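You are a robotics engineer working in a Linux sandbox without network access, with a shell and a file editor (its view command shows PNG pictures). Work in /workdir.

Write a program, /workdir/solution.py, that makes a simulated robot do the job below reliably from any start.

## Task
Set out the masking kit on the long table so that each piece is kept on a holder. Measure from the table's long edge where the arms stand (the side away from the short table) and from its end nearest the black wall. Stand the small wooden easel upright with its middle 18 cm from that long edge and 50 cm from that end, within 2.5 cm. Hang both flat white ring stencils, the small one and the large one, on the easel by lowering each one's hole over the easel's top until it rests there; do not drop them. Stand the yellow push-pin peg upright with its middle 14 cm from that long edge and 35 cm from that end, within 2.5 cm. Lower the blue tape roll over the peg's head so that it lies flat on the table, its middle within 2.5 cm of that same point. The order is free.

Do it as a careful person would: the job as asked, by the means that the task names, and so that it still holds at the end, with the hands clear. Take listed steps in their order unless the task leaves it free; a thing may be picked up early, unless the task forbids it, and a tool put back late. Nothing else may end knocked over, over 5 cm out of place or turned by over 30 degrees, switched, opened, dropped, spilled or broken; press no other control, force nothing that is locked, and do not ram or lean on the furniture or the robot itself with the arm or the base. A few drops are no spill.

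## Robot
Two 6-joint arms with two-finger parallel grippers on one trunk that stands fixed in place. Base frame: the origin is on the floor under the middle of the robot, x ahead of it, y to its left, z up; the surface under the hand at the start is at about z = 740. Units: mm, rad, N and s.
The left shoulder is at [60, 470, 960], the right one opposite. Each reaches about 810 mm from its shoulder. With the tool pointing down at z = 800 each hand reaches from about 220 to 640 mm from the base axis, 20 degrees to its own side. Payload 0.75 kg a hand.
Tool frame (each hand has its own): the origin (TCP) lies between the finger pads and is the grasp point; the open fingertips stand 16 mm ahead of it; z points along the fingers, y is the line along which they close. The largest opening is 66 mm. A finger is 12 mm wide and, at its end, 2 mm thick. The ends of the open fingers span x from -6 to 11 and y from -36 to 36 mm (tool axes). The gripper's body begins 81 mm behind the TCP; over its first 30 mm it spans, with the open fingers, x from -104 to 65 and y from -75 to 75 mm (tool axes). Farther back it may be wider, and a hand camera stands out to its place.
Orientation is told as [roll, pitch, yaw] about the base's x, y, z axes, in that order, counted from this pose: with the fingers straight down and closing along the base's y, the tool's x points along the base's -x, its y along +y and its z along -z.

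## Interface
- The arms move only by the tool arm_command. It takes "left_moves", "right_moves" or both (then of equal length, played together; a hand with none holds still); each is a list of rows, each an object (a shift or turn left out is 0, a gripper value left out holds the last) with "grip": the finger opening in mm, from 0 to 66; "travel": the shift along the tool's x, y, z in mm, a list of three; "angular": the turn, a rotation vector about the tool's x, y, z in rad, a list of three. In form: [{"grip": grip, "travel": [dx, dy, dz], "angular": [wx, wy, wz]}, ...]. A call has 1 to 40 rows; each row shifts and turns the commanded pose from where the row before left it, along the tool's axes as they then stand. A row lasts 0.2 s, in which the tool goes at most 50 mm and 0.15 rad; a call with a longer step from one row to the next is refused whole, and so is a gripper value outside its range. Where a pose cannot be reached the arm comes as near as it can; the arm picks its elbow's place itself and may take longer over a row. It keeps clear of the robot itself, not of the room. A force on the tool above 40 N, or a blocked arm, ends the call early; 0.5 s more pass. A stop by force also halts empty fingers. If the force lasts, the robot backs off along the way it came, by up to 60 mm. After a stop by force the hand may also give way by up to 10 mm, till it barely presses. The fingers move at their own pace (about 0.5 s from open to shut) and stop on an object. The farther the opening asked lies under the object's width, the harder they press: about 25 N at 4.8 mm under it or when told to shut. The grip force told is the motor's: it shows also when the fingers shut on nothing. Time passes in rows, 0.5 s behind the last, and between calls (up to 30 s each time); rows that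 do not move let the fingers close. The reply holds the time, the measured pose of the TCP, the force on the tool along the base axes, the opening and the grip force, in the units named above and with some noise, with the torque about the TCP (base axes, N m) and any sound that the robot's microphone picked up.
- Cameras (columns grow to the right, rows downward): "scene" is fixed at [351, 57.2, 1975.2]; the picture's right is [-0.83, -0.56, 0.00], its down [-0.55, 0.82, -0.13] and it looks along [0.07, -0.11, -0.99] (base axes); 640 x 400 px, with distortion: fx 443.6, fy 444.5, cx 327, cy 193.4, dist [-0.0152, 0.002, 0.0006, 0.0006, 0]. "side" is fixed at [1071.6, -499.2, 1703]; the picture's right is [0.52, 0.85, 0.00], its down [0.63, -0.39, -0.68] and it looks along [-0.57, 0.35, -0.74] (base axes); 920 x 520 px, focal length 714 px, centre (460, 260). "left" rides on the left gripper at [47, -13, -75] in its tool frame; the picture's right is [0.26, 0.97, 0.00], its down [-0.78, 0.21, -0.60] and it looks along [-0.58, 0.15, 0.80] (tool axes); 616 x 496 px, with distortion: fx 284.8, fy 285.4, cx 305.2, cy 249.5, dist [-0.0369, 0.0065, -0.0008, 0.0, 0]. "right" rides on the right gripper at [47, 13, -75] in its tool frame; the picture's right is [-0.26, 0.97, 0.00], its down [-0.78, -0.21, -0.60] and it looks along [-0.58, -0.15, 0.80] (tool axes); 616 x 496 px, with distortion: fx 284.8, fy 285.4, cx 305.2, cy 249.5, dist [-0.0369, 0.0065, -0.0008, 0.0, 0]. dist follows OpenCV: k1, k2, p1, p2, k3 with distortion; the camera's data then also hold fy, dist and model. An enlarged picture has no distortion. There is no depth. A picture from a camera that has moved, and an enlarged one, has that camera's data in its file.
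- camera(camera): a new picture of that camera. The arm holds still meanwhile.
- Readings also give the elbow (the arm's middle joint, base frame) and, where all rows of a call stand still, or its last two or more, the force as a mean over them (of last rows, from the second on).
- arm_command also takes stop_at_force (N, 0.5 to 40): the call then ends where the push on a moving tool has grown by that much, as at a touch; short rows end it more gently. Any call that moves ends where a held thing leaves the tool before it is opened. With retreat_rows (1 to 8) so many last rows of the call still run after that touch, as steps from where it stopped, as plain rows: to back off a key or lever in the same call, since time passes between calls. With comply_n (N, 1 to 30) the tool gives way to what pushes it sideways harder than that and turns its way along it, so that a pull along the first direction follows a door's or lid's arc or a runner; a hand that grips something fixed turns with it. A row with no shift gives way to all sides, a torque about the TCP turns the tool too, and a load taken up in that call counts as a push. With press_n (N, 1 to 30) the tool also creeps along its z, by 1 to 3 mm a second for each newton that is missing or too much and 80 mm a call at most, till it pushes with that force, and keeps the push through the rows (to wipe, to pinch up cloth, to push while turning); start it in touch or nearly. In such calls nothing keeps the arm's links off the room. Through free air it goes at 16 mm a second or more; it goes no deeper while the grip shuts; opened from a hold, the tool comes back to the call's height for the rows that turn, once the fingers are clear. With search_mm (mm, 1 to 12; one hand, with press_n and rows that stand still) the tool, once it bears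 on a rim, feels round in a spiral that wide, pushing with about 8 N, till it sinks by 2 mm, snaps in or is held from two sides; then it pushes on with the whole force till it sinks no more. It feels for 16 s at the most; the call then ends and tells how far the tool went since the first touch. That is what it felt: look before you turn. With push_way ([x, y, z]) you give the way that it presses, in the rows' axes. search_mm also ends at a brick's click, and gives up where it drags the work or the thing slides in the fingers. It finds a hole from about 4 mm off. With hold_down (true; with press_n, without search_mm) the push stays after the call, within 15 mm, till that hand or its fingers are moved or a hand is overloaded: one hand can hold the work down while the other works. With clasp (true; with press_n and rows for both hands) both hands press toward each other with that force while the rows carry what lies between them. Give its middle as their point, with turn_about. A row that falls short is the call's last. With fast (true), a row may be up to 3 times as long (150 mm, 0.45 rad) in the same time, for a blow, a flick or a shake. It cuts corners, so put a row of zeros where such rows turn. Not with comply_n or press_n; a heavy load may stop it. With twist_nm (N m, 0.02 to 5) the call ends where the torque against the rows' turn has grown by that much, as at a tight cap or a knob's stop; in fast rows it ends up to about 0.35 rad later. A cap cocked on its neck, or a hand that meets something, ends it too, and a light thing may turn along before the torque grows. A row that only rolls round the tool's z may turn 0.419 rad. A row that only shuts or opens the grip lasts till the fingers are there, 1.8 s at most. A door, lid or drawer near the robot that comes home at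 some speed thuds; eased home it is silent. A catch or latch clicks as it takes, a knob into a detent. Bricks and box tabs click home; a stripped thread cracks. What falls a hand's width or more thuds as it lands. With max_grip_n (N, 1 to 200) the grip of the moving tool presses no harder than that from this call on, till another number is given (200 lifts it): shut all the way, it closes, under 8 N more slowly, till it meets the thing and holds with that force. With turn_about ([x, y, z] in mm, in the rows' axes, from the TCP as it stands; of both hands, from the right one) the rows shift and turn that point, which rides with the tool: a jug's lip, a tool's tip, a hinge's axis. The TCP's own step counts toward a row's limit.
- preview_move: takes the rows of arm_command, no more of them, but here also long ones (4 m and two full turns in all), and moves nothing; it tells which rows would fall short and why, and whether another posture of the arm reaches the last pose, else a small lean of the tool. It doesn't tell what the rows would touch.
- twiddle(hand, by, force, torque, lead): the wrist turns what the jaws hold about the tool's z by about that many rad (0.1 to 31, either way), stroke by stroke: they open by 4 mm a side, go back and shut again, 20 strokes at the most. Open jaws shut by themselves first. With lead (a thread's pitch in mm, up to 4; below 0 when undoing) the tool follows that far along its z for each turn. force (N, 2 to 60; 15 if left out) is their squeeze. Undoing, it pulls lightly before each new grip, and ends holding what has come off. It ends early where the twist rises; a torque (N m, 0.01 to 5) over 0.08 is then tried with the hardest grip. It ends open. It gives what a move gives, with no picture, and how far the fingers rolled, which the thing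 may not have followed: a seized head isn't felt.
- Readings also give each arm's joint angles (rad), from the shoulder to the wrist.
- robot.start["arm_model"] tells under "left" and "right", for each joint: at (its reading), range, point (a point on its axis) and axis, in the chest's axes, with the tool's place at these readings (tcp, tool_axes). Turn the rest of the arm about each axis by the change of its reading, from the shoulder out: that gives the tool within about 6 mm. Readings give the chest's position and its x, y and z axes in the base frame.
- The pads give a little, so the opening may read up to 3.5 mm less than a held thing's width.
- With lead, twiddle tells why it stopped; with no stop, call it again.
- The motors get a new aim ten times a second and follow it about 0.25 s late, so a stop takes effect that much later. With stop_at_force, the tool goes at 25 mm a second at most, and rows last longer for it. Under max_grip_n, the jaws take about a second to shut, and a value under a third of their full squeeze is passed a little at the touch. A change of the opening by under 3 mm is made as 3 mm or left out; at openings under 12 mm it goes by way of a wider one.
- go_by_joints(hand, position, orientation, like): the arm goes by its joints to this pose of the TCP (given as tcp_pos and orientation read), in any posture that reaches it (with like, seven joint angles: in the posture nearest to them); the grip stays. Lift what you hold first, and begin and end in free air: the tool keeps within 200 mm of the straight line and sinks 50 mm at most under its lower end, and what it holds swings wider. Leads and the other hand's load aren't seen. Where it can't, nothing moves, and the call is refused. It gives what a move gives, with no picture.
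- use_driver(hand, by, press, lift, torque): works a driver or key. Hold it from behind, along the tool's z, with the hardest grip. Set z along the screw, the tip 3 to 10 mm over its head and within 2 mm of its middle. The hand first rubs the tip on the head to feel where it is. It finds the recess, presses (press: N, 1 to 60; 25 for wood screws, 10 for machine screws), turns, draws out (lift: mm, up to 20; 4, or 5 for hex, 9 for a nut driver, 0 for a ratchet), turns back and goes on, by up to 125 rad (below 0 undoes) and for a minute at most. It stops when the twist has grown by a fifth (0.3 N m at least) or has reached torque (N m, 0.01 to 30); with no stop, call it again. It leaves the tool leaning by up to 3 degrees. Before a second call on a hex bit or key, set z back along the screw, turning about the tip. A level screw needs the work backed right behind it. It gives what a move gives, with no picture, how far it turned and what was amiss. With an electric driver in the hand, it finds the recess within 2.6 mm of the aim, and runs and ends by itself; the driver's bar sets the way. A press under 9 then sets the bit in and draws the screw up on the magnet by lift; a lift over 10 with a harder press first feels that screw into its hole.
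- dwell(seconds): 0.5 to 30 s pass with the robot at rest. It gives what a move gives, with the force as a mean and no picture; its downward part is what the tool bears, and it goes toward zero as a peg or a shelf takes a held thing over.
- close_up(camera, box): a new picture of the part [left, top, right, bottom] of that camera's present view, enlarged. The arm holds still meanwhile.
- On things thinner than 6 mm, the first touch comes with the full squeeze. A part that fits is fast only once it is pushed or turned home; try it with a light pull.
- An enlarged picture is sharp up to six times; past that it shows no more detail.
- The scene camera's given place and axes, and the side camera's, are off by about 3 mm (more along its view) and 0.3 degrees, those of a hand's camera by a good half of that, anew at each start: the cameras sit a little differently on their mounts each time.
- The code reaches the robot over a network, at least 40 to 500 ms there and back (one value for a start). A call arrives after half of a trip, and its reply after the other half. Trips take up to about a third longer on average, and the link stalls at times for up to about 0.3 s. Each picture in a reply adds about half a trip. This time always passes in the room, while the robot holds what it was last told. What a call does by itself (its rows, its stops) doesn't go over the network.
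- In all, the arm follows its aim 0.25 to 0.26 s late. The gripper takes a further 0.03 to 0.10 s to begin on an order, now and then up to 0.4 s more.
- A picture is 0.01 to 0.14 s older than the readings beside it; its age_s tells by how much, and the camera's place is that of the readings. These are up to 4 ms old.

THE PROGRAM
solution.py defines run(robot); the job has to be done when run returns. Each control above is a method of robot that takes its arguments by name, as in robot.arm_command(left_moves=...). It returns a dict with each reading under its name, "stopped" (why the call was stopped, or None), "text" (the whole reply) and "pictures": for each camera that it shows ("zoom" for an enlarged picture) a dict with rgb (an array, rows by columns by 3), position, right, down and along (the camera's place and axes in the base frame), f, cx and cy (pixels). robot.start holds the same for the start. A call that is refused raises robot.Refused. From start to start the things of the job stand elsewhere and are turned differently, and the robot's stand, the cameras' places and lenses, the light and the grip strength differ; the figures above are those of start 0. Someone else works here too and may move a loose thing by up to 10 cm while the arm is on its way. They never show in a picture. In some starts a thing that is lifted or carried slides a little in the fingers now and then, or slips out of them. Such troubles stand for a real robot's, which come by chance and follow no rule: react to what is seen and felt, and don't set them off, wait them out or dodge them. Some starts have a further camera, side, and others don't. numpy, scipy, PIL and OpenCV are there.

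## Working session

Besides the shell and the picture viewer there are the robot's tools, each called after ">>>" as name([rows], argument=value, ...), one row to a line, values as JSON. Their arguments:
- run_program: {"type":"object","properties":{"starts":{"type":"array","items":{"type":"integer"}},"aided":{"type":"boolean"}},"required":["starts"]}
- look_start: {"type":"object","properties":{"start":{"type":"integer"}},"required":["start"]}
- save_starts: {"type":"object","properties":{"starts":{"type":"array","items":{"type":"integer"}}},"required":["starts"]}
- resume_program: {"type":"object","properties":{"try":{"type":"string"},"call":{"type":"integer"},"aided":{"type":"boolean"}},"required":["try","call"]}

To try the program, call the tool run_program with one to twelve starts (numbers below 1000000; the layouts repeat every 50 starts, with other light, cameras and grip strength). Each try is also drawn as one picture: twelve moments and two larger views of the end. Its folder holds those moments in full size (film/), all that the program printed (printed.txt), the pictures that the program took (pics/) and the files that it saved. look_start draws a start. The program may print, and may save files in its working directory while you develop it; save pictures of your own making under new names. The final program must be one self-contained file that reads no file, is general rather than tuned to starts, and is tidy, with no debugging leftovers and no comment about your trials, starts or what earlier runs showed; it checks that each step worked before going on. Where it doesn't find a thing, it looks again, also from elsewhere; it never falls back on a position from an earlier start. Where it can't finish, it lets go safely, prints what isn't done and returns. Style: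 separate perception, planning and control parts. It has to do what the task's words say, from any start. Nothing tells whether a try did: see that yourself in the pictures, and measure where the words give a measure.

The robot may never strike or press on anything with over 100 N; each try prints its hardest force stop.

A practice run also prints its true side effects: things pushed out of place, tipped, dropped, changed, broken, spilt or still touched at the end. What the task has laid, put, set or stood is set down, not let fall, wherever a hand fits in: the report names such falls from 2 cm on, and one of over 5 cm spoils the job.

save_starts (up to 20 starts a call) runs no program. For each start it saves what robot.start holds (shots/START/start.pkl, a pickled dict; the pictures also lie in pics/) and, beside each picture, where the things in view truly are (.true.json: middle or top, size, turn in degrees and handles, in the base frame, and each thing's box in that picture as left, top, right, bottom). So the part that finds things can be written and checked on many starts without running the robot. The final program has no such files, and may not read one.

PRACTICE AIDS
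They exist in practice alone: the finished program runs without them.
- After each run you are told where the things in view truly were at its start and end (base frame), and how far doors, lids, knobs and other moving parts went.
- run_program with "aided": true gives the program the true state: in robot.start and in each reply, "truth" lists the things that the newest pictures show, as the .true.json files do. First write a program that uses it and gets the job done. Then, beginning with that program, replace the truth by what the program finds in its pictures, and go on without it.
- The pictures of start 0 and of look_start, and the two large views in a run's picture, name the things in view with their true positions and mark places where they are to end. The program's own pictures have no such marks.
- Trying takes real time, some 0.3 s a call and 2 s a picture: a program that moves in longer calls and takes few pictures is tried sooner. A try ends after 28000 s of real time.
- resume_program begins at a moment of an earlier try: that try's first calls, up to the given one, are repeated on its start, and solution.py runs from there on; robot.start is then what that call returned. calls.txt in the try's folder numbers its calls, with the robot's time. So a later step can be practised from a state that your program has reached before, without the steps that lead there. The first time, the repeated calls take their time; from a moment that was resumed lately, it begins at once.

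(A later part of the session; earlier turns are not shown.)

```bash
cd /workdir; cat src/20_view.py src/30_things.py src/35_cameras.py
```

```text
# ======================================================================================
# Perception: pictures, the table and the hands' true poses
# ======================================================================================

class View:
    """A picture with its camera; `place` is the camera's pose in the map."""

    def __init__(self, picture):
        self.rgb = np.asarray(picture["rgb"], np.float32)
        self.focal = np.array([picture["f"], picture.get("fy", picture["f"])])
        self.centre = np.array([picture["cx"], picture["cy"]]) - 0.5
        self.dist = np.array(picture.get("dist", np.zeros(5)), float)
        axes = np.array([picture["right"], picture["down"], picture["along"]]).T
        self.place = pose(Rotation.from_matrix(axes).as_matrix(), picture["position"])
        self.clear = np.pad(np.ones(np.subtract(self.rgb.shape[:2], 4), np.float32), 2)
        self.channels = {}

    @property
    def eye(self):
        return self.place[:3, 3]

    def project(self, points):
        local = (points - self.eye) @ self.place[:3, :3]
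        x, y = np.moveaxis(local[..., :2] / np.maximum(local[..., 2:], 1.0), -1, 0)
        k1, k2, p1, p2, _ = self.dist
        r2 = np.minimum(x * x + y * y, 4)
        stretch = 1 + r2 * (k1 + r2 * k2)
        u = x * stretch + 2 * p1 * x * y + p2 * (r2 + 2 * x * x)
        v = y * stretch + 2 * p2 * x * y + p1 * (r2 + 2 * y * y)
        return np.clip(np.stack([u, v], -1) * self.focal + self.centre, -3000, 3000)

    def pixel_size(self, points):
        """How many mm a pixel covers at these points."""
        return np.maximum((points - self.eye) @ self.place[:3, 2], 1.0) / self.focal[0]

    def hide(self, points, margin):
        """Marks the part of the picture that a convex body covers, and `margin` mm around it."""
        hull = cv2.convexHull(self.project(points).round().astype(np.int32))
        width = 2 * margin / max(np.median(self.pixel_size(points)), 0.2)
        cv2.fillConvexPoly(self.clear, hull, 0)
        cv2.polylines(self.clear, [hull], True, 0, int(width) + 1)

    def without(self, things):
        """The same view with the given things (shape: pose) hidden."""
        view = copy.copy(self)
        view.clear = self.clear.copy()
        for shape, frame in things.items():
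            for centres, radius in shape.pieces:
                view.hide(carry(frame, centres), radius + 1.5)
        return view

    def channel(self, colour):
        """A log picture in which things of that colour stand out, whatever the exposure."""
        if colour not in self.channels:
            r, g, b = np.moveaxis(np.log(cv2.GaussianBlur(self.rgb, (0, 0), 0.7) + 12), -1, 0)
            self.channels[colour] = {
                "bright": (r + g + b) / 3, "warm": np.minimum(r - b, 0.9), "blue": b - r,
                "yellow": np.clip(np.minimum(r, g) - b, 0.4, 1.0)}[colour]
        return self.channels[colour]


def sample(image, pixels, outside=0.0):
    """Interpolated values of an image at pixel places (n, m, 2)."""
    pixels = np.asarray(pixels, np.float32)
    return cv2.remap(image, pixels[..., 0], pixels[..., 1], cv2.INTER_LINEAR, borderValue=outside)


def masked_blur(image, mask, sigma):
    weight = cv2.GaussianBlur(mask, (0, 0), sigma)
    return cv2.GaussianBlur(image * mask, (0, 0), sigma) / np.maximum(weight, 1e-3)


def peak_offset(before, at, after):
    """Where the parabola through three values has its top, counted from the middle one."""
    return np.clip(0.5 * (after - before) / np.maximum(2 * at - before - after, 1e-9), -0.5, 0.5)


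class TableMap:
    """The table top's brightness and fine pattern, seen from straight above."""

    CELL, PATCH = 1.5, 14
    AREA = ((120, 960), (-680, 680))
    RIM = 4.0   # along the long edge, the table's dark top shows this far beyond its paper cover

    def __init__(self, views):
        x, y = np.meshgrid(*(np.arange(*span, self.CELL) for span in self.AREA), indexing="ij")
        self.points = np.stack([x, y, np.full_like(x, TABLE_Z)], -1)
        *layers, seen = map(np.array, zip(*map(self.flatten, views)))
        weights = np.array([np.minimum(cv2.distanceTransform(part, cv2.DIST_L1, 3), 20)
                            for part in seen.astype(np.uint8)])
        self.grey, self.pattern = (layers * weights).sum(1) / np.maximum(weights.sum(0), 1e-3)
        self.seen = seen.any(0)

    def flatten(self, view):
        """A view's brightness and pattern on the table's plane, and where they can be trusted."""
        pixels = view.project(self.points)
        drop = view.eye[2] - TABLE_Z
        seen = ((sample(view.clear, pixels) > 0.99)
                & (np.linalg.norm(self.points - view.eye, axis=-1) < 3 * drop))
        grey, mask = sample(view.channel("bright"), pixels), seen.astype(np.float32)
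        return grey, (masked_blur(grey, mask, 0.9) - masked_blur(grey, mask, 6)) * mask, seen

    def match(self, view, reach):
        """Rays of a view (camera axes) and the map points that they show, looked for within
        `reach` mm of where the view's place puts them."""
        _, pattern, seen = self.flatten(view)
        half, far = self.PATCH, self.PATCH + int(reach / self.CELL)
        whole = cv2.blur((seen & self.seen).astype(np.float32), (2 * half + 1,) * 2) > 0.95
        detail = cv2.cornerMinEigenVal(pattern, 2 * half - 7, 3) * whole
        detail[:far], detail[-far - 1:], detail[:, :far], detail[:, -far - 1:] = 0, 0, 0, 0
        corners = (detail == cv2.dilate(detail, np.ones((13, 13)))) & (detail > 2e-6)
        assumed, found = [], []
        for i, j in np.argwhere(corners)[np.argsort(-detail[corners])[:150]]:
            fit = cv2.matchTemplate(self.pattern[i - far:i + far + 1, j - far:j + far + 1],
                                    pattern[i - half:i + half + 1, j - half:j + half + 1],
                                    cv2.TM_CCOEFF_NORMED)
            a, b = np.unravel_index(fit.argmax(), fit.shape)
            if fit[a, b] > 0.6 and 0 < min(a, b) and max(a, b) < len(fit) - 1:
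                moved = np.array([a + peak_offset(*fit[a - 1:a + 2, b]),
                                  b + peak_offset(*fit[a, b - 1:b + 2])]) - (far - half)
                assumed.append(self.points[i, j])
                found.append(self.points[i, j, :2] + self.CELL * moved)
        if len(found) >= 12:
            assumed, found = np.array(assumed), np.array(found)
            _, agree = cv2.findHomography(assumed[:, :2].copy(), found, cv2.RANSAC,
                                          1.5 + reach / 25)
            if agree is not None and agree.sum() >= 12:
                agree = agree.ravel() > 0
                return (assumed[agree] - view.eye) @ view.place[:3, :3], found[agree]
        return None

    def darkest(self, views):
        """Each cell as dark as any view shows it; NaN where none does. Beyond the table's edges
        some view meets the black wall or the robot's stand, so the top stands out brightly."""
        darkest = np.where(self.seen, self.grey, np.nan)
        for grey, _, seen in map(self.flatten, views):
            grey -= np.median((grey - self.grey)[seen & self.seen])
            darkest = np.fmin(darkest, np.where(seen, grey, np.nan))
        return darkest

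    def find_corner(self, views):
        """The table's corner as a frame: x runs away from the long edge, y away from the end."""
        darkest = self.darkest(views)

        def strongest_rise(axis, yaw, along):
            """Over the straight lines across an axis: the most rise in brightness, and where."""
            across = np.arange(*self.AREA[axis], 1.0)
            spots = np.zeros((len(across), len(along), 3))
            spots[..., axis], spots[..., 1 - axis] = across[:, None], along
            cells = (spots @ about(2, yaw).T - self.points[0, 0]) / self.CELL
            grey = sample(darkest, cells[..., 1::-1], np.nan)
            rise = np.nan_to_num(1 - np.exp(grey[:-6] - grey[6:])).clip(-0.5, 1).mean(1)
            return rise.max(), across[3:-3][rise.argmax()], yaw

        front, edge, yaw = max(strongest_rise(0, yaw, np.arange(-400, 400, 4.0))
                               for yaw in np.arange(-0.12, 0.12, 0.002))
        side, end, _ = strongest_rise(1, yaw, np.arange(edge + 20, edge + 400, 2.0))
        if min(front, side) < 0.25:
            raise Setback("an edge of the table is not to be seen")
        return on_table(0, 0, yaw) @ shift(edge - self.RIM, end)


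def landing_errors(place, rays, spots):
    """How far rays from a camera meet the table from the spots where they should."""
    ways = rays @ place[:3, :3].T
    return (place[:2, 3] + ways[:, :2] * (TABLE_Z - place[2, 3]) / ways[:, 2:] - spots).ravel()


def register(table_map, view):
    """Corrects a hand view's place by the table's pattern; gives the last matches, or None."""
    for reach in (60, 12, 5):
        matches = table_map.match(view, reach)
        if matches is None:
            return None
        fit = least_squares(lambda x: landing_errors(view.place @ twist(x), *matches),
                            np.zeros(6), loss="soft_l1", f_scale=0.5, x_scale=[0.01] * 3 + [1] * 3)
        view.place = view.place @ twist(fit.x)
    return matches if len(matches[0]) >= 20 else None


def calibrate(arms, sightings):
    """Fits the robot's pose in the map, the joints' zero errors and the cameras' mounts to
    sightings (arm, joint readings, matches). Gives each sighting's median error in mm."""
    each = [0.05] * 6 + [0.003] * 3 + [1.8] * 3
    spread = np.array([0.006] * 3 + [10, 10, 4] + each * len(arms))

    def errors(x):
        values = x * spread
        base = on_table(500, 0) @ twist(values[:6]) @ inverse(on_table(500, 0))
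        for arm, own in zip(arms, values[6:].reshape(len(arms), -1)):
            arm.kin.base, arm.kin.offsets, arm.kin.mount = base, own[:6], twist(own[6:])
        return [landing_errors(arm.kin.camera(joints), *matches)
                for arm, joints, matches in sightings]

    def residuals(x):
        return np.concatenate([x] + [np.arcsinh(e) * np.sqrt(24 / len(e)) for e in errors(x)])

    fit = least_squares(residuals, np.zeros(len(spread)))
    return [float(np.median(np.abs(e))) for e in errors(fit.x)]


# ======================================================================================
# Perception: the things
# ======================================================================================

@dataclasses.dataclass
class Sighting:
    frame: np.ndarray   # the thing's pose
    support: float      # share of its visible outline that the pictures bear out
    visible: float      # share of its outline that is in view


class Freedom:
    """How a fit may move a thing about a pivot, as three turns (rad) and three shifts (mm):
    the usual `spread` of each, and the `steps` of each that a first, coarse search tries."""

    def __init__(self, spread, steps):
        self.spread = np.array(spread)
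        self.trials = np.array([twist(six) for six in itertools.product(*steps)])


SHIFTS, TURNS, NONE = np.arange(-12, 13, 3.0), np.arange(-0.3, 0.31, 0.1), [0.0]
STANDING = Freedom((0.01, 0.01, 0.5, 30, 30, 1.5), (NONE, NONE, TURNS[1:-1], SHIFTS, SHIFTS, NONE))
HANGING = Freedom((0.3, 0.3, 0.3, 10, 10, 10), (NONE, NONE, NONE, SHIFTS, SHIFTS, NONE))
HELD = Freedom((0.1, 0.3, 0.1, 6, 2, 6), (NONE, TURNS, NONE, SHIFTS, NONE, SHIFTS))
WORK_AREA = ((170, 820), (-580, 520))


def outline_scores(shape, frames, view, stride=1):
    """For each pose, how well the thing's colour ends at its outline (0 to 1)."""
    scores = []
    for some in np.array_split(frames, len(frames) // 500 + 1):
        points, outward = shape.outline(some, view.eye, slice(None, None, stride))
        inner, outer = (view.project(carry(some, points + step * outward)) for step in (-3.2, 3.2))
        image = view.channel(shape.colour)
        clear = sample(view.clear, inner) * sample(view.clear, outer)
        rise = np.clip((sample(image, inner) - sample(image, outer)) / shape.contrast / 2, -1, 1)
        scores.append((rise * clear).sum(1) / np.maximum(clear.sum(1), 0.5 * clear.shape[1]))
    return np.concatenate(scores)


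def find_edges(shape, frame, view, reach):
    """Looks across the outline for the thing's true edge, up to `reach` mm away. Gives the
    points in the thing's frame, their normals and edge pixels, and which are found and visible."""
    points, outward = shape.outline(frame, view.eye)
    world = carry(frame, points)
    pixels, size = view.project(world), view.pixel_size(world)
    normal = unit(view.project(carry(frame, points + shape.tangent)) - pixels)[:, ::-1] * [1, -1]
    normal *= np.sign(((view.project(carry(frame, points + outward)) - pixels) * normal)
                      .sum(-1, keepdims=True))
    pace = np.maximum(0.5, 0.35 / size)
    half = int(np.median(np.maximum(reach / size, 2) / pace)) + 4
    steps = np.arange(-half, half + 1)
    line = pixels[:, None] + (pace[:, None] * steps)[..., None] * normal[:, None]
    values, clear = sample(view.channel(shape.colour), line), sample(view.clear, line) > 0.99
    fall = (values[:, :-6] + values[:, 1:-5] + values[:, 2:-4]
            - values[:, 4:-2] - values[:, 5:-1] - values[:, 6:]) / 3
    fall *= clear[:, :-6] & clear[:, 6:]
    crest = (fall[:, 1:-1] >= fall[:, :-2]) & (fall[:, 1:-1] >= fall[:, 2:])
    merit = np.minimum(fall[:, 1:-1], 4 * shape.contrast) * (1 - 0.6 * np.abs(steps[4:-4]) / half)
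    best, rows = (merit * crest).argmax(1) + 1, np.arange(len(points))
    offset = steps[3:-3][best] + peak_offset(*(fall[rows, best + k] for k in (-1, 0, 1)))
    visible = clear[:, half - 3] & clear[:, half + 3]
    if not shape.is_round:
        visible &= ~shape.covers(frame, view.eye, points + 2.5 * outward)
    found = visible & crest[rows, best - 1] & (fall[rows, best] > 0.6 * shape.contrast)
    return points, normal, pixels + (offset * pace)[:, None] * normal, found, visible


def edge_misses(frame, view, points, normal, edge):
    """How far outline points lie from their edges: in mm, or in pixels where those are coarse."""
    world = carry(frame, points)
    size = view.pixel_size(world)
    return ((view.project(world) - edge) * normal).sum(-1) * size / np.maximum(size, 0.7)


def fit_pose(shape, guess, view, freedom=STANDING, pivot=None):
    """Moves a guessed pose until the thing's outline lies on its edges in the picture."""
    pivot = pose(place=guess[:3, 3]) if pivot is None else pivot

    def moved(change):
        frame = pivot @ change @ inverse(pivot) @ guess
        if shape.is_round:
            return frame @ pose(about(2, -heading(inverse(guess) @ frame)))
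        return frame

    trials = moved(freedom.trials)
    stray = np.linalg.norm(carry(trials - guess, shape.far), axis=-1).mean(-1)
    coarse = freedom.trials[(outline_scores(shape, trials, view) - 0.006 * stray).argmax()]
    change = np.r_[turn_between(np.eye(4), coarse), coarse[:3, 3]] / freedom.spread
    for reach in (7, 5, 3, 2):
        *parts, found, _ = find_edges(shape, moved(twist(change * freedom.spread)), view, reach)

        def residuals(x, edges=tuple(part[found] for part in parts), scale=reach / 3):
            off = edge_misses(moved(twist(x * freedom.spread)), view, *edges)
            return np.r_[0.5 * np.sign(off) * scale * np.sqrt(np.log1p((off / scale) ** 2)), x]

        change = least_squares(residuals, change, max_nfev=12).x
    frame = moved(twist(change * freedom.spread))
    *parts, found, visible = find_edges(shape, frame, view, 2)
    borne = found & (np.abs(edge_misses(frame, view, *parts)) < 1.6)
    return Sighting(frame, borne.sum() / max(visible.sum(), 1), visible.mean())


def search_table(shape, view, count=3):
    """The likeliest poses of a thing that stands on the table."""
    pitch = 4.0
    x, y = np.meshgrid(*(np.arange(*span, pitch) for span in WORK_AREA), indexing="ij")
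    worth = np.ones(x.shape, bool)
    if shape is EASEL:
        pixels = view.project(np.stack([x, y, np.full_like(x, TABLE_Z + LEDGE[1, 2])], -1))
        tint = cv2.blur(sample(view.channel(shape.colour), pixels), (3, 3))
        patches = cv2.morphologyEx(tint, cv2.MORPH_TOPHAT, np.ones((13, 13)))
        strong = (patches > shape.contrast) & (sample(view.clear, pixels) > 0.99)
        disc = cv2.getStructuringElement(cv2.MORPH_ELLIPSE, (int(2 * shape.radius / pitch) | 1,) * 2)
        worth = cv2.dilate(strong.astype(np.uint8), disc) > 0
    yaws = [0.0] if shape.is_round else np.arange(0, 2 * np.pi, np.pi / 18)
    frames = np.concatenate([on_table(x[worth], y[worth], yaw) for yaw in yaws])
    if not len(frames):
        return []
    frames = frames[np.argsort(-outline_scores(shape, frames, view, 5))[:3000]]
    scores, best = outline_scores(shape, frames, view), []
    while len(best) < count and scores.max() > 0.15:
        best.append(frames[scores.argmax()])
        alike = ((np.linalg.norm(frames[:, :3, 3] - best[-1][:3, 3], axis=1) < 15)
                 & (frames[:, :3, 0] @ best[-1][:3, 0] > 0.8))
        scores[alike] = 0
    return best


class Cameras:
    """Takes pictures and hides the robot's own body in them."""

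    def __init__(self, robot, arms):
        self.robot, self.arms = robot, arms
        self.lens = View(robot.start["pictures"]["scene"])
        self.size = np.array(self.lens.rgb.shape[1::-1])

    def masked(self, picture):
        view = View(picture)
        view.hide(carry(self.arms[0].kin.base, STAND), 3)
        for arm in self.arms:
            for part in arm.body():
                view.hide(part, 4)
        return view

    def overview(self):
        return self.masked(self.robot.camera(camera="scene")["pictures"]["scene"])

    def enlarged(self, middle, part):
        """That part of the scene camera's view around a pixel, kept within the view."""
        box = self.size * np.clip(part, 1 / 6, 1)
        corner = np.clip(middle - box / 2, 0, self.size - box)
        reply = self.robot.close_up(camera="scene",
                                    box=np.r_[corner, corner + box].astype(int).tolist())
        return self.masked(reply["pictures"]["zoom"])

    def quarters(self):
        return [self.enlarged(self.size * corner, 0.54)
                for corner in itertools.product((0, 1), repeat=2)]

    def close_view(self, shape, frame):
        middle = frame[:3, 3] + frame[:3, 2] * shape.height / 3
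        span = 2 * (shape.radius + 35) / self.lens.pixel_size(middle)
        return self.enlarged(self.lens.project(middle), span / self.size[1])

    def hand_view(self, arm):
        """The picture of an arm's camera; its `joints` are the arm's at that moment."""
        view = View(self.robot.camera(camera=arm.hand)["pictures"][arm.hand])
        view.joints = arm.kin.solve(view.place @ inverse(arm.kin.seat))
        view.place = arm.kin.camera(view.joints)
        for finger in finger_corners(arm.gap):
            view.hide(carry(arm.kin.tool(view.joints), finger), 1.5)
        return view
```

```bash
cd /workdir; grep -n -E "PLAN|PUT|SETBACK|STOPPED|truth|settle|set_grip" runs/009_start7/log.txt | cut -c1-260 | tail -70
```

```text
163:[ 113.1]   right settle at [ 466.5 -115.2   28.7] err [ 0.1 -1.6  0.6] 0.5deg gap 21.3 gf 29.0 F [3.9, 3.1, 5.0] bend 1.20
164:[ 113.1]     truth mini e[505, 41, 810] y61 t0 circle[360, 111, 742] y180 t0 circle[365, 260, 742] y180 t0 canvas[465, -112, 755] y-71 t0 maskin[401, -268, 752] y108 t0
165:[ 114.1]   right set_grip at [ 465.7 -116.    26.6] err [-0.8 -2.4 -1.5] 0.3deg gap 31.2 gf 0.1 F [1.0, 1.7, 4.0] bend 1.21
167:[ 119.0] PUT peg [ 462.1 -113.7    0. ] yaw -0 tilt 0.0
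184:[ 121.9] PLAN tape roll  ('right', 13.0, 0.0, 'lean 0', '[ 395.9 -269.7   -0.1] yaw -90 tilt 0.0')
196:[ 135.9]   right settle at [ 393.  -309.5   48.5] err [ 0.4 -0.6  0.5] 0.4deg gap 35.1 gf 0.2 F [-2.5, -2.3, -11.0] bend 1.82
200:[ 137.8]   right settle at [ 393.  -309.5   24.4] err [ 0.3 -0.2  1.4] 0.4deg gap 35.1 gf 0.1 F [2.7, 0.2, 7.0] bend 1.83
203:[ 139.2]   right set_grip at [ 392.8 -309.6   23.7] err [ 0.  -0.3  0.7] 0.4deg gap 9.9 gf 29.1 F [-5.4, -4.7, 5.7] bend 1.83
204:[ 139.2]     truth mini e[505, 41, 810] y61 t0 circle[360, 111, 742] y180 t0 circle[365, 260, 742] y180 t0 canvas[465, -112, 755] y-71 t0 maskin[402, -267, 776] y108 t0
213:[ 141.0]     truth mini e[505, 41, 810] y61 t0 circle[360, 111, 742] y180 t0 circle[365, 260, 742] y180 t0 canvas[465, -112, 755] y-71 t0 maskin[426, -210, 777] y114 t0
217:[ 143.9]     truth mini e[505, 41, 810] y61 t0 circle[360, 111, 742] y180 t0 circle[365, 260, 742] y180 t0 canvas[465, -112, 755] y-71 t0 maskin[427, -210, 777] y114 t0
223:[ 143.9]     truth mini e[505, 41, 810] y61 t0 circle[360, 111, 742] y180 t0 circle[365, 260, 742] y180 t0 canvas[465, -112, 755] y-71 t0 maskin[465, -117, 799] y123 t0
229:[ 148.2]     truth mini e[505, 41, 810] y61 t0 circle[360, 111, 742] y180 t0 circle[365, 260, 742] y180 t0 canvas[465, -112, 755] y-71 t0 maskin[465, -117, 799] y123 t1
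231:[ 150.0]   right settle at [ 468.1 -158.2   70.7] err [0.2 0.2 0.5] 0.2deg gap 9.9 gf 28.8 F [-16.3, -11.9, 1.4] bend 1.09
232:[ 150.0]     truth mini e[505, 41, 810] y61 t0 circle[360, 111, 742] y180 t0 circle[365, 260, 742] y180 t0 canvas[465, -112, 755] y-71 t0 maskin[464, -118, 764] y123 t1
234:[ 151.6]   right settle at [ 467.6 -159.1   35.8] err [-0.2 -0.8 -0.4] 0.3deg gap 9.9 gf 28.5 F [4.2, 3.3, 5.6] bend 1.10
237:[ 151.6]     truth mini e[505, 41, 810] y61 t0 circle[360, 111, 742] y180 t0 circle[365, 260, 742] y180 t0 canvas[465, -112, 755] y-71 t0 maskin[465, -117, 752] y123 t1
239:[ 153.5]     truth mini e[505, 41, 810] y61 t0 circle[360, 111, 742] y180 t0 circle[365, 260, 742] y180 t0 canvas[465, -112, 755] y-71 t0 maskin[466, -117, 752] y123 t1
240:[ 154.4]   right settle at [ 469.1 -158.5   23.6] err [ 1.3 -0.3  1.9] 0.3deg gap 9.9 gf 29.2 F [5.1, 4.6, 9.2] bend 1.11
241:[ 154.4]     truth mini e[505, 41, 810] y61 t0 circle[360, 111, 742] y180 t0 circle[365, 260, 742] y180 t0 canvas[465, -112, 755] y-71 t0 maskin[466, -117, 752] y123 t0
242:[ 155.4]   right set_grip at [ 468.  -159.1   19.4] err [ 0.2 -0.9 -2.2] 0.5deg gap 21.8 gf 0.1 F [2.3, 2.5, 5.3] bend 1.11
244:[ 159.9] PUT tape roll [ 463.1 -120.1    0. ] yaw -75 tilt 0.0
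261:[ 162.7] PLAN large ring  ('left', 20.0, 0.0, 'lean 0', '[362.5 259.   -0.1] yaw 60 tilt 0.1')
273:[ 175.9]   left settle at [394.4 303.8  40.8] err [ 1.3 -0.6 -0.2] 0.5deg gap 42.1 gf 0.0 F [0.5, -0.8, -7.4] bend 1.82
277:[ 179.6]   left settle at [393.8 304.2  17.8] err [ 0.5 -0.4 -0.2] 0.1deg gap 42.1 gf 0.1 F [-9.7, 4.2, 3.4] bend 1.82
285:[ 185.1]     truth mini e[505, 41, 810] y61 t0 circle[360, 111, 742] y180 t0 circle[370, 259, 742] y-175 t0 canvas[465, -112, 755] y-71 t0 maskin[466, -117, 752] y123 t0
286:[ 186.2]   left set_grip at [394.4 304.4  13.4] err [0.1 1.  0.2] 0.3deg gap 16.6 gf 29.1 F [2.9, 0.7, -0.4] bend 1.81
287:[ 186.2]     truth mini e[505, 41, 810] y61 t0 circle[360, 111, 742] y180 t0 circle[370, 259, 767] y-175 t0 canvas[465, -112, 755] y-71 t0 maskin[466, -117, 752] y123 t0
296:[ 188.0]     truth mini e[505, 41, 810] y61 t0 circle[360, 111, 742] y180 t0 circle[443, 144, 898] y-150 t13 canvas[465, -112, 755] y-71 t0 maskin[466, -117, 752] y123 t0
305:[ 192.4]     truth mini e[505, 41, 810] y61 t0 circle[360, 111, 742] y180 t0 circle[506, 48, 929] y-129 t25 canvas[465, -112, 755] y-71 t0 maskin[466, -117, 752] y123 t0
307:[ 196.3]     truth mini e[505, 41, 810] y61 t0 circle[360, 111, 742] y180 t0 circle[506, 47, 929] y-129 t25 canvas[465, -112, 755] y-71 t0 maskin[466, -117, 752] y123 t0
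312:[ 196.3]     truth mini e[505, 41, 810] y61 t0 circle[360, 111, 742] y180 t0 circle[505, 46, 934] y-130 t27 canvas[465, -112, 755] y-71 t0 maskin[466, -117, 752] y123 t0
314:[ 199.7]   left settle at [485.5  96.3 180.7] err [1.1 0.2 0.3] 0.5deg gap 16.6 gf 29.1 F [-11.7, 7.0, 0.5] bend 1.19
315:[ 199.7]     truth mini e[505, 41, 810] y60 t0 circle[360, 111, 742] y180 t0 circle[504, 49, 799] y-130 t27 canvas[465, -112, 755] y-71 t0 maskin[466, -117, 752] y123 t0
317:[ 203.8]     truth mini e[505, 42, 810] y60 t0 circle[360, 111, 742] y180 t0 circle[504, 48, 800] y-130 t27 canvas[465, -112, 755] y-71 t0 maskin[466, -117, 752] y123 t0
318:[ 204.6]     truth mini e[505, 42, 810] y60 t0 circle[360, 111, 742] y180 t0 circle[508, 45, 805] y-130 t28 canvas[465, -112, 755] y-71 t0 maskin[466, -117, 752] y123 t0
319:[ 205.5]     truth mini e[505, 42, 810] y60 t0 circle[360, 111, 742] y180 t0 circle[502, 46, 800] y-131 t27 canvas[465, -112, 755] y-71 t0 maskin[466, -117, 752] y123 t0
320:[ 206.3]     truth mini e[505, 42, 810] y60 t0 circle[360, 111, 742] y180 t0 circle[506, 47, 802] y-130 t27 canvas[465, -112, 755] y-71 t0 maskin[466, -117, 752] y123 t0
321:[ 207.1]   left settle at [485.6  96.3  47.4] err [ 1.1  0.1 -0.5] 0.3deg gap 16.6 gf 29.3 F [-10.6, 8.9, 0.8] bend 1.30
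324:[ 207.1]     truth mini e[504, 44, 810] y59 t0 circle[360, 111, 742] y180 t0 circle[502, 47, 792] y-132 t33 canvas[465, -112, 755] y-71 t0 maskin[466, -117, 752] y123 t0
326:[ 213.8]   left settle at [481.8  95.3  32.5] err [-1.2 -0.7  0.2] 0.3deg gap 16.6 gf 28.9 F [2.4, -0.5, 5.4] bend 1.36
327:[ 213.8]     truth mini e[504, 43, 810] y59 t0 circle[360, 111, 742] y180 t0 circle[504, 42, 774] y-125 t9 canvas[465, -112, 755] y-71 t0 maskin[466, -117, 752] y123 t0
328:[ 214.8]   left set_grip at [481.8  95.1  32.4] err [-1.2 -0.9  0.2] 0.1deg gap 28.6 gf 0.1 F [3.4, -2.6, 4.4] bend 1.37
330:[ 220.2] PUT large ring [503.3  40.4  34.4] yaw 105 tilt 16.0
347:[ 222.7] PLAN small ring  ('left', 20.0, 0.0, 'lean 0', '[356.7 110.3   0. ] yaw 75 tilt 0.1')
359:[ 237.0]   left settle at [365.2 148.2  40. ] err [ 0.2 -0.9 -1. ] 0.2deg gap 41.6 gf 0.1 F [-1.3, -0.1, -8.8] bend 1.50
363:[ 238.7]   left settle at [365.7 148.8  17. ] err [ 0.5 -0.5 -1. ] 0.5deg gap 41.6 gf 0.0 F [-8.0, 8.5, 6.0] bend 1.50
371:[ 244.1]     truth mini e[504, 43, 810] y59 t0 circle[366, 108, 742] y-173 t0 circle[504, 42, 774] y-125 t9 canvas[465, -112, 755] y-71 t0 maskin[466, -117, 752] y123 t0
372:[ 245.1]   left set_grip at [368.3 146.6  13.8] err [ 0.2 -0.   0.3] 0.3deg gap 20.3 gf 28.8 F [-5.2, 3.9, 0.2] bend 1.50
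373:[ 245.1]     truth mini e[504, 43, 810] y59 t0 circle[365, 110, 765] y-172 t1 circle[504, 42, 774] y-125 t9 canvas[465, -112, 755] y-71 t0 maskin[466, -117, 752] y123 t0
382:[ 246.8]     truth mini e[504, 43, 810] y59 t0 circle[415, 86, 890] y-168 t8 circle[504, 42, 774] y-125 t9 canvas[465, -112, 755] y-71 t0 maskin[466, -117, 752] y123 t0
386:[ 250.2]     truth mini e[504, 43, 810] y59 t0 circle[415, 86, 891] y-168 t8 circle[504, 42, 774] y-125 t9 canvas[465, -112, 755] y-71 t0 maskin[466, -117, 752] y123 t0
392:[ 250.2]     truth mini e[504, 43, 810] y59 t0 circle[510, 45, 923] y-160 t24 circle[504, 42, 774] y-125 t9 canvas[465, -112, 755] y-71 t0 maskin[466, -117, 752] y123 t0
398:[ 254.3]     truth mini e[504, 43, 810] y59 t0 circle[511, 44, 922] y-160 t24 circle[504, 42, 774] y-125 t9 canvas[465, -112, 755] y-71 t0 maskin[466, -117, 752] y123 t0
400:[ 256.4]     truth mini e[504, 43, 810] y59 t0 circle[511, 43, 925] y-161 t24 circle[504, 42, 774] y-125 t9 canvas[465, -112, 755] y-71 t0 maskin[466, -117, 752] y123 t0
401:[ 257.3]   left settle at [503.3  84.3 179.3] err [ 1.3  1.1 -0.1] 0.1deg gap 20.3 gf 29.2 F [-1.1, -0.3, -7.9] bend 0.81
402:[ 257.3]     truth mini e[504, 43, 810] y59 t0 circle[509, 45, 830] y-161 t24 circle[504, 42, 774] y-125 t9 canvas[465, -112, 755] y-71 t0 maskin[466, -117, 752] y123 t0
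404:[ 260.1]     truth mini e[504, 43, 810] y59 t0 circle[510, 44, 829] y-161 t24 circle[504, 42, 774] y-125 t9 canvas[465, -112, 755] y-71 t0 maskin[466, -117, 752] y123 t0
405:[ 261.0]     truth mini e[504, 43, 810] y59 t0 circle[511, 41, 837] y-161 t25 circle[504, 42, 774] y-125 t9 canvas[465, -112, 755] y-71 t0 maskin[466, -117, 752] y123 t0
406:[ 261.9]     truth mini e[504, 43, 810] y59 t0 circle[510, 40, 833] y-161 t24 circle[504, 42, 774] y-125 t9 canvas[465, -112, 755] y-71 t0 maskin[466, -117, 752] y123 t0
407:[ 262.8]     truth mini e[504, 43, 810] y59 t0 circle[509, 41, 831] y-161 t24 circle[504, 42, 774] y-125 t9 canvas[465, -112, 755] y-71 t0 maskin[466, -117, 752] y123 t0
408:[ 263.6]   left settle at [500.9  82.4  84.7] err [-1.1 -0.9 -1.1] 0.6deg gap 20.3 gf 29.0 F [-18.8, 11.9, 1.3] bend 0.93
409:[ 263.6]     truth mini e[504, 43, 810] y59 t0 circle[509, 41, 830] y-161 t24 circle[504, 42, 774] y-125 t9 canvas[465, -112, 755] y-71 t0 maskin[466, -117, 752] y123 t0
412:[ 263.6]     truth mini e[505, 42, 810] y59 t0 circle[510, 42, 822] y-161 t24 circle[505, 40, 774] y-125 t9 canvas[465, -112, 755] y-71 t0 maskin[466, -117, 752] y123 t0
414:[ 265.6]     truth mini e[506, 41, 810] y59 t0 circle[510, 42, 822] y-161 t25 circle[506, 40, 774] y-125 t9 canvas[465, -112, 755] y-71 t0 maskin[466, -117, 752] y123 t0
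415:[ 266.6]   left settle at [502.1  82.5  74.7] err [ 0.1 -0.7  2.8] 0.4deg gap 20.3 gf 28.4 F [-10.4, 6.7, 9.1] bend 0.95
416:[ 266.6]     truth mini e[506, 43, 811] y59 t2 circle[509, 43, 818] y-160 t14 circle[506, 41, 775] y-125 t9 canvas[465, -112, 755] y-71 t0 maskin[466, -117, 752] y123 t0
417:[ 267.6]   left set_grip at [501.1  85.4  66. ] err [-0.9  2.2 -5.8] 0.7deg gap 29.4 gf 0.3 F [4.5, -3.1, 4.0] bend 0.95
418:[ 267.6]     truth mini e[504, 49, 810] y57 t0 circle[507, 48, 817] y-162 t7 circle[504, 48, 774] y-127 t8 canvas[465, -112, 755] y-71 t0 maskin[466, -117, 752] y123 t0
420:[ 271.8] PUT small ring [505.8  42.1  75.4] yaw 90 tilt 24.0
```

```bash
cd /workdir; sed -n 280,331p runs/009_start7/log.txt | cut -c1-240; ls runs/009_start7 | head -80
```

```text
[ 181.0]   left follow at [394.1 303.7  16.5] err [ 0.8 -0.9  0.5] 0.1deg gap 42.1 gf 0.0 F [-10.1, 5.8, 4.3] bend 1.82
[ 182.0]   left follow at [393.9 303.9  14.3] err [ 0.6 -0.7  0.3] 0.3deg gap 42.1 gf 0.0 F [-9.9, 5.2, 6.3] bend 1.82
[ 183.0]   left follow at [394.2 303.5  13.3] err [ 0.9 -1.1  1.3] 0.2deg gap 41.9 gf 0.0 F [-7.2, 4.8, 8.4] bend 1.82
[ 184.1]   left follow at [394.3 303.4  13.2] err [ 1.  -1.2  3.2] 0.3deg gap 41.9 gf 0.1 F [-10.7, 5.1, 13.7] bend 1.82
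[ 185.1]   left relax at [393.9 303.8  13.5] err [-0.4  0.3  0.3] 0.2deg gap 42.1 gf 0.2 F [-2.2, 1.6, -1.2] bend 1.81
[ 185.1]     truth mini e[505, 41, 810] y61 t0 circle[360, 111, 742] y180 t0 circle[370, 259, 742] y-175 t0 canvas[465, -112, 755] y-71 t0 maskin[466, -117, 752] y123 t0
[ 186.2]   left set_grip at [394.4 304.4  13.4] err [0.1 1.  0.2] 0.3deg gap 16.6 gf 29.1 F [2.9, 0.7, -0.4] bend 1.81
[ 186.2]     truth mini e[505, 41, 810] y61 t0 circle[360, 111, 742] y180 t0 circle[370, 259, 767] y-175 t0 canvas[465, -112, 755] y-71 t0 maskin[466, -117, 752] y123 t0
[ 188.0]   left follow at [394.2 304.7  38.5] err [-0.2  0.2  0.1] 0.2deg gap 16.6 gf 29.2 F [3.3, -2.8, -9.7] bend 1.82
[ 188.0]     call 159 picture ['left']
[ 188.0]   fit#90 large ring sup 0.91 vis 0.23 [366.6 259.3  17.2] yaw 60 tilt 11.0 d [ 2.7 -0.1 -5.5] rot [ 9.  -5.7 -0. ] check_hold
[ 188.0]     call 160 picture ['scene']
[ 188.0]   fit#91 small ring sup 1.00 vis 1.00 [356.  110.7   0. ] yaw 0 tilt 0.1 d [-0.7  0.4 -0. ] rot [-0. -0. -0.] watch
[ 188.0]   fit#92 tape roll sup 1.00 vis 1.00 [ 462.3 -118.1   -0.1] yaw -75 tilt 0.0 d [ 0.5  0.3 -0. ] rot [-0.  0. -0.] watch
[ 188.0]   fit#93 peg sup 0.81 vis 0.78 [ 457.8 -113.6   -0.1] yaw -0 tilt 0.2 d [-2.7  0.6 -0. ] rot [-0.  0.  0.] watch
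[ 188.0]   fit#94 easel sup 0.95 vis 0.72 [502.3  39.3   0.2] yaw 61 tilt 0.2 d [ 0.5 -0.2  0.1] rot [-0.   0.   0.5] watch
[ 188.0]     truth mini e[505, 41, 810] y61 t0 circle[360, 111, 742] y180 t0 circle[443, 144, 898] y-150 t13 canvas[465, -112, 755] y-71 t0 maskin[466, -117, 752] y123 t0
[ 192.4]   left follow at [444.  198.6 160.1] err [-0.5  0.5  0.2] 0.2deg gap 16.6 gf 29.0 F [0.6, 0.6, -9.5] bend 1.46
[ 192.4]     call 162 picture ['left']
[ 192.4]   fit#95 large ring sup 0.65 vis 0.27 [439.8 141.7 147.3] yaw 84 tilt 5.7 d [-0.1 -0.2 -1.5] rot [ 2.3 -1.2  0. ] check_hold
[ 192.4]     call 163 picture ['scene']
[ 192.4]   fit#96 small ring sup 0.97 vis 0.66 [355.6 110.8   0. ] yaw 0 tilt 0.1 d [-1.1  0.4  0. ] rot [-0.  0. -0.] watch
[ 192.4]   fit#97 tape roll sup 1.00 vis 1.00 [ 462.3 -118.1   -0.1] yaw -75 tilt 0.0 d [ 0.5  0.3 -0. ] rot [-0.  0. -0.] watch
[ 192.4]   fit#98 peg sup 0.88 vis 0.80 [ 457.9 -113.8   -0.1] yaw -0 tilt 0.2 d [-2.7  0.4 -0. ] rot [-0.  0.  0.] watch
[ 192.4]   fit#99 easel sup 0.96 vis 0.72 [502.4  39.3   0.2] yaw 61 tilt 0.2 d [ 0.5 -0.2  0.1] rot [-0.   0.   0.5] watch
[ 192.4]     truth mini e[505, 41, 810] y61 t0 circle[360, 111, 742] y180 t0 circle[506, 48, 929] y-129 t25 canvas[465, -112, 755] y-71 t0 maskin[466, -117, 752] y123 t0
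[ 196.3]   left follow at [485.5  98.4 178.9] err [-0.2  1.6 -2.1] 0.5deg gap 16.6 gf 29.0 F [-12.2, 11.6, 0.9] bend 1.20
[ 196.3]     truth mini e[505, 41, 810] y61 t0 circle[360, 111, 742] y180 t0 circle[506, 47, 929] y-129 t25 canvas[465, -112, 755] y-71 t0 maskin[466, -117, 752] y123 t0
[ 196.3]     call 165 picture ['left']
[ 196.3]   fit#100 large ring sup 0.70 vis 0.31 [507.   42.9 175.3] yaw 106 tilt 13.1 d [ 3.1  0.7 -2.9] rot [-6.5 -4.   0. ] check_hold
[ 196.3]     call 166 picture ['left']
[ 196.3]   fit#101 easel sup 0.96 vis 0.33 [501.8  38.9   0.1] yaw 60 tilt 0.0 d [-0.  -0.6  0.1] rot [ 0.   0.  -0.1] check_place
[ 196.3]     truth mini e[505, 41, 810] y61 t0 circle[360, 111, 742] y180 t0 circle[505, 46, 934] y-130 t27 canvas[465, -112, 755] y-71 t0 maskin[466, -117, 752] y123 t0
[ 199.7]   left follow at [485.5  96.3 180.7] err [1.1 0.2 0.3] 0.5deg gap 16.6 gf 29.1 F [-11.7, 7.0, 0.5] bend 1.19
[ 199.7]   left settle at [485.5  96.3 180.7] err [1.1 0.2 0.3] 0.5deg gap 16.6 gf 29.1 F [-11.7, 7.0, 0.5] bend 1.19
[ 199.7]     truth mini e[505, 41, 810] y60 t0 circle[360, 111, 742] y180 t0 circle[504, 49, 799] y-130 t27 canvas[465, -112, 755] y-71 t0 maskin[466, -117, 752] y123 t0
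[ 203.8]   left follow at [483.2  98.8  45.7] err [-1.2  2.7 -2.2] 0.8deg gap 16.6 gf 29.0 F [0.5, 1.5, 4.2] bend 1.31
[ 203.8]     truth mini e[505, 42, 810] y60 t0 circle[360, 111, 742] y180 t0 circle[504, 48, 800] y-130 t27 canvas[465, -112, 755] y-71 t0 maskin[466, -117, 752] y123 t0
[ 204.6]     truth mini e[505, 42, 810] y60 t0 circle[360, 111, 742] y180 t0 circle[508, 45, 805] y-130 t28 canvas[465, -112, 755] y-71 t0 maskin[466, -117, 752] y123 t0
[ 205.5]     truth mini e[505, 42, 810] y60 t0 circle[360, 111, 742] y180 t0 circle[502, 46, 800] y-131 t27 canvas[465, -112, 755] y-71 t0 maskin[466, -117, 752] y123 t0
[ 206.3]     truth mini e[505, 42, 810] y60 t0 circle[360, 111, 742] y180 t0 circle[506, 47, 802] y-130 t27 canvas[465, -112, 755] y-71 t0 maskin[466, -117, 752] y123 t0
[ 207.1]   left settle at [485.6  96.3  47.4] err [ 1.1  0.1 -0.5] 0.3deg gap 16.6 gf 29.3 F [-10.6, 8.9, 0.8] bend 1.30
[ 207.1]     call 173 picture ['left']
[ 207.1]   fit#102 large ring sup 0.61 vis 0.38 [507.1  40.8  44.1] yaw 106 tilt 10.4 d [ 1.8  0.4 -4.2] rot [-1.5 -5.8  0. ] check_hold
[ 207.1]     truth mini e[504, 44, 810] y59 t0 circle[360, 111, 742] y180 t0 circle[502, 47, 792] y-132 t33 canvas[465, -112, 755] y-71 t0 maskin[466, -117, 752] y123 t0
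[ 213.8]   left follow at [481.8  95.3  32.5] err [-1.2 -0.7  0.2] 0.3deg gap 16.6 gf 28.9 F [2.4, -0.5, 5.4] bend 1.36
[ 213.8]   left settle at [481.8  95.3  32.5] err [-1.2 -0.7  0.2] 0.3deg gap 16.6 gf 28.9 F [2.4, -0.5, 5.4] bend 1.36
[ 213.8]     truth mini e[504, 43, 810] y59 t0 circle[360, 111, 742] y180 t0 circle[504, 42, 774] y-125 t9 canvas[465, -112, 755] y-71 t0 maskin[466, -117, 752] y123 t0
[ 214.8]   left set_grip at [481.8  95.1  32.4] err [-1.2 -0.9  0.2] 0.1deg gap 28.6 gf 0.1 F [3.4, -2.6, 4.4] bend 1.37
[ 220.2]   left withdraw at [476.9 124.  264.5] err [-2.1  1.3  1.3] 0.4deg gap 28.6 gf 0.1 F [7.4, -3.8, -5.5] bend 1.52
[ 220.2] PUT large ring [503.3  40.4  34.4] yaw 105 tilt 16.0
[ 222.7]     call 179 picture ['zoom']
calls.txt
dbg.pkl
film
film.png
fit_001_0.jpg
fit_002_0.jpg
fit_003_0.jpg
fit_004_0.jpg
fit_005_0.jpg
fit_009_0.jpg
fit_010_0.jpg
fit_011_0.jpg
fit_012_0.jpg
fit_013_0.jpg
fit_014_0.jpg
fit_017_0.jpg
fit_018_0.jpg
fit_019_0.jpg
fit_022_0.jpg
fit_023_0.jpg
fit_024_0.jpg
fit_025_0.jpg
fit_026_0.jpg
fit_027_0.jpg
fit_028_0.jpg
fit_029_0.jpg
fit_030_0.jpg
fit_035_0.jpg
fit_036_0.jpg
fit_037_0.jpg
fit_038_0.jpg
fit_039_0.jpg
fit_044_0.jpg
fit_049_0.jpg
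fit_050_0.jpg
fit_051_0.jpg
fit_052_0.jpg
fit_053_0.jpg
fit_054_0.jpg
fit_055_0.jpg
fit_058_0.jpg
fit_060_0.jpg
fit_061_0.jpg
fit_062_0.jpg
fit_063_0.jpg
fit_064_0.jpg
fit_067_0.jpg
fit_069_0.jpg
fit_072_0.jpg
fit_074_0.jpg
fit_075_0.jpg
fit_076_0.jpg
fit_077_0.jpg
fit_078_0.jpg
fit_079_0.jpg
fit_080_0.jpg
fit_081_0.jpg
fit_086_0.jpg
fit_087_0.jpg
fit_088_0.jpg
fit_089_0.jpg
fit_090_0.jpg
fit_095_0.jpg
fit_100_0.jpg
fit_101_0.jpg
fit_102_0.jpg
fit_103_0.jpg
fit_104_0.jpg
fit_105_0.jpg
fit_106_0.jpg
fit_107_0.jpg
fit_112_0.jpg
fit_113_0.jpg
fit_114_0.jpg
fit_115_0.jpg
fit_116_0.jpg
fit_121_0.jpg
fit_126_0.jpg
fit_127_0.jpg
fit_128_0.jpg
```

```bash
cd /workdir; python dev/sheet.py 009_start7 86-102 2>&1 | tail -2; cat dev/sheet.py
```

```text
import sys,glob,cv2,numpy as np
d=glob.glob(f'/workdir/runs/{sys.argv[1]}*')[0]
want=[]
for a in sys.argv[2:]:
    lo,_,hi=a.partition('-');want+=range(int(lo),int(hi or lo)+1)
t=[cv2.imread(f) for n in want for f in sorted(glob.glob(f'{d}/fit_{n:03d}_*.jpg'))]
while len(t)%4: t.append(t[0]*0)
cv2.imwrite('/workdir/viz/a.png',np.vstack([np.hstack(t[i:i+4]) for i in range(0,len(t),4)]))
```

View /workdir/viz/a.png

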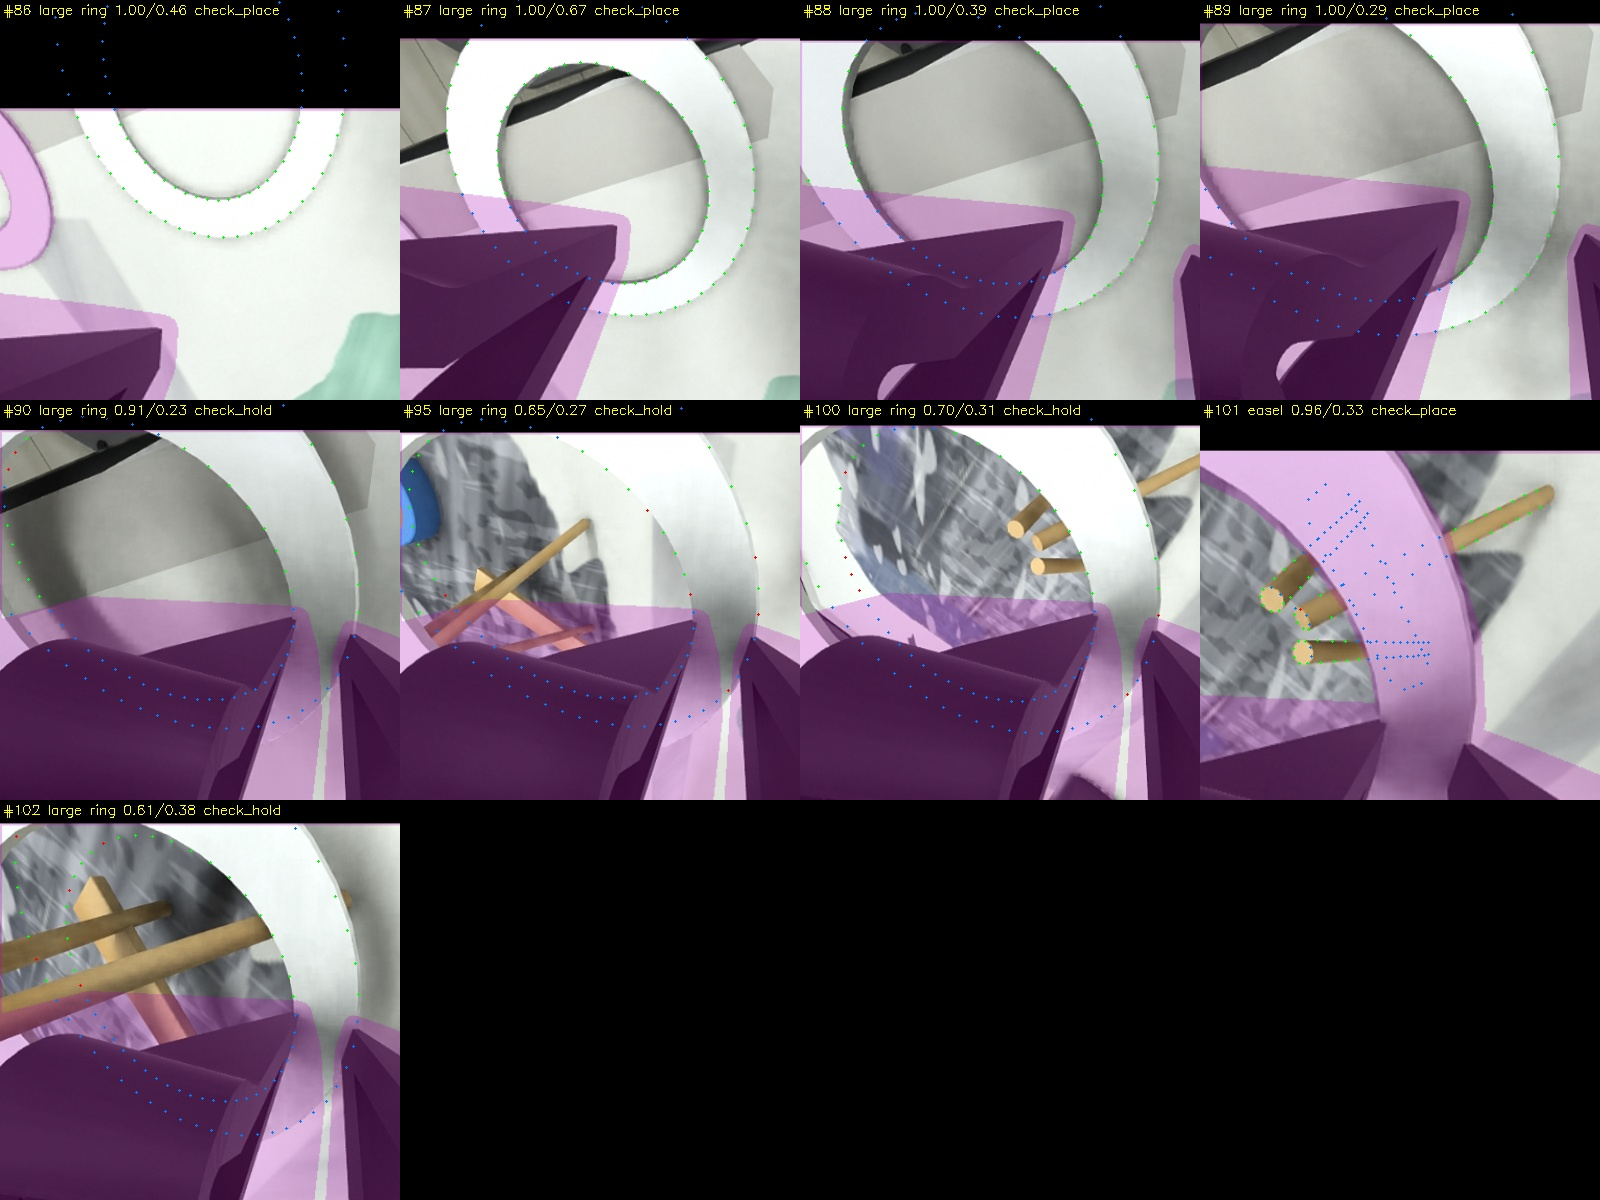

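```bash
cd /workdir; df -h /workdir | tail -1; du -sh runs; ls runs/009_start7/pics | tail -12; tail -5 runs/009_start7/calls.txt | cut -c1-200; python - <<'E'
import pickle
d=pickle.load(open('/workdir/runs/009_start7/dbg.pkl','rb'))
n,tr=d['truth'][-1]
for t in tr[:12]: print(t)
E
```

```text
/dev/vda        252G  2.0G   80G   3% /
429M	runs
242_left.json
242_left.png
250_zoom.json
250_zoom.png
251_zoom.json
251_zoom.png
252_zoom.json
252_zoom.png
253_zoom.json
253_zoom.png
254_zoom.json
254_zoom.png
224 274.8 s close_up
225 275.1 s close_up
226 275.4 s close_up
227 275.7 s close_up
228 276.0 s close_up
{'name': 'mini easel', 'centre': [504.0, 49.0, 810.0], 'size': [100.0, 104.0, 144.0], 'yaw': 57.0, 'tilt': 0, 'foot_top_z': [739.0, 882.0]}
{'name': 'long table far end', 'top': [705.0, 5.0, 740.0], 'size': [840.0, 660.0], 'yaw': -90.0}
{'name': 'circle stencil', 'centre': [507.0, 48.0, 817.0], 'size': [102.0, 97.0, 4.0], 'yaw': -162.0, 'tilt': 7, 'foot_top_z': [808.0, 827.0]}
{'name': 'circle stencil', 'centre': [504.0, 48.0, 774.0], 'size': [132.0, 126.0, 4.0], 'yaw': -127.0, 'tilt': 8, 'foot_top_z': [763.0, 786.0]}
{'name': 'canvas riser', 'centre': [465.0, -112.0, 755.0], 'size': [24.0, 24.0, 30.0], 'yaw': -71.0, 'tilt': 0, 'foot_top_z': [740.0, 770.0]}
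{'name': 'masking tape roll', 'centre': [466.0, -117.0, 752.0], 'size': [92.0, 88.0, 24.0], 'yaw': 123.0, 'tilt': 0, 'foot_top_z': [740.0, 764.0]}
```

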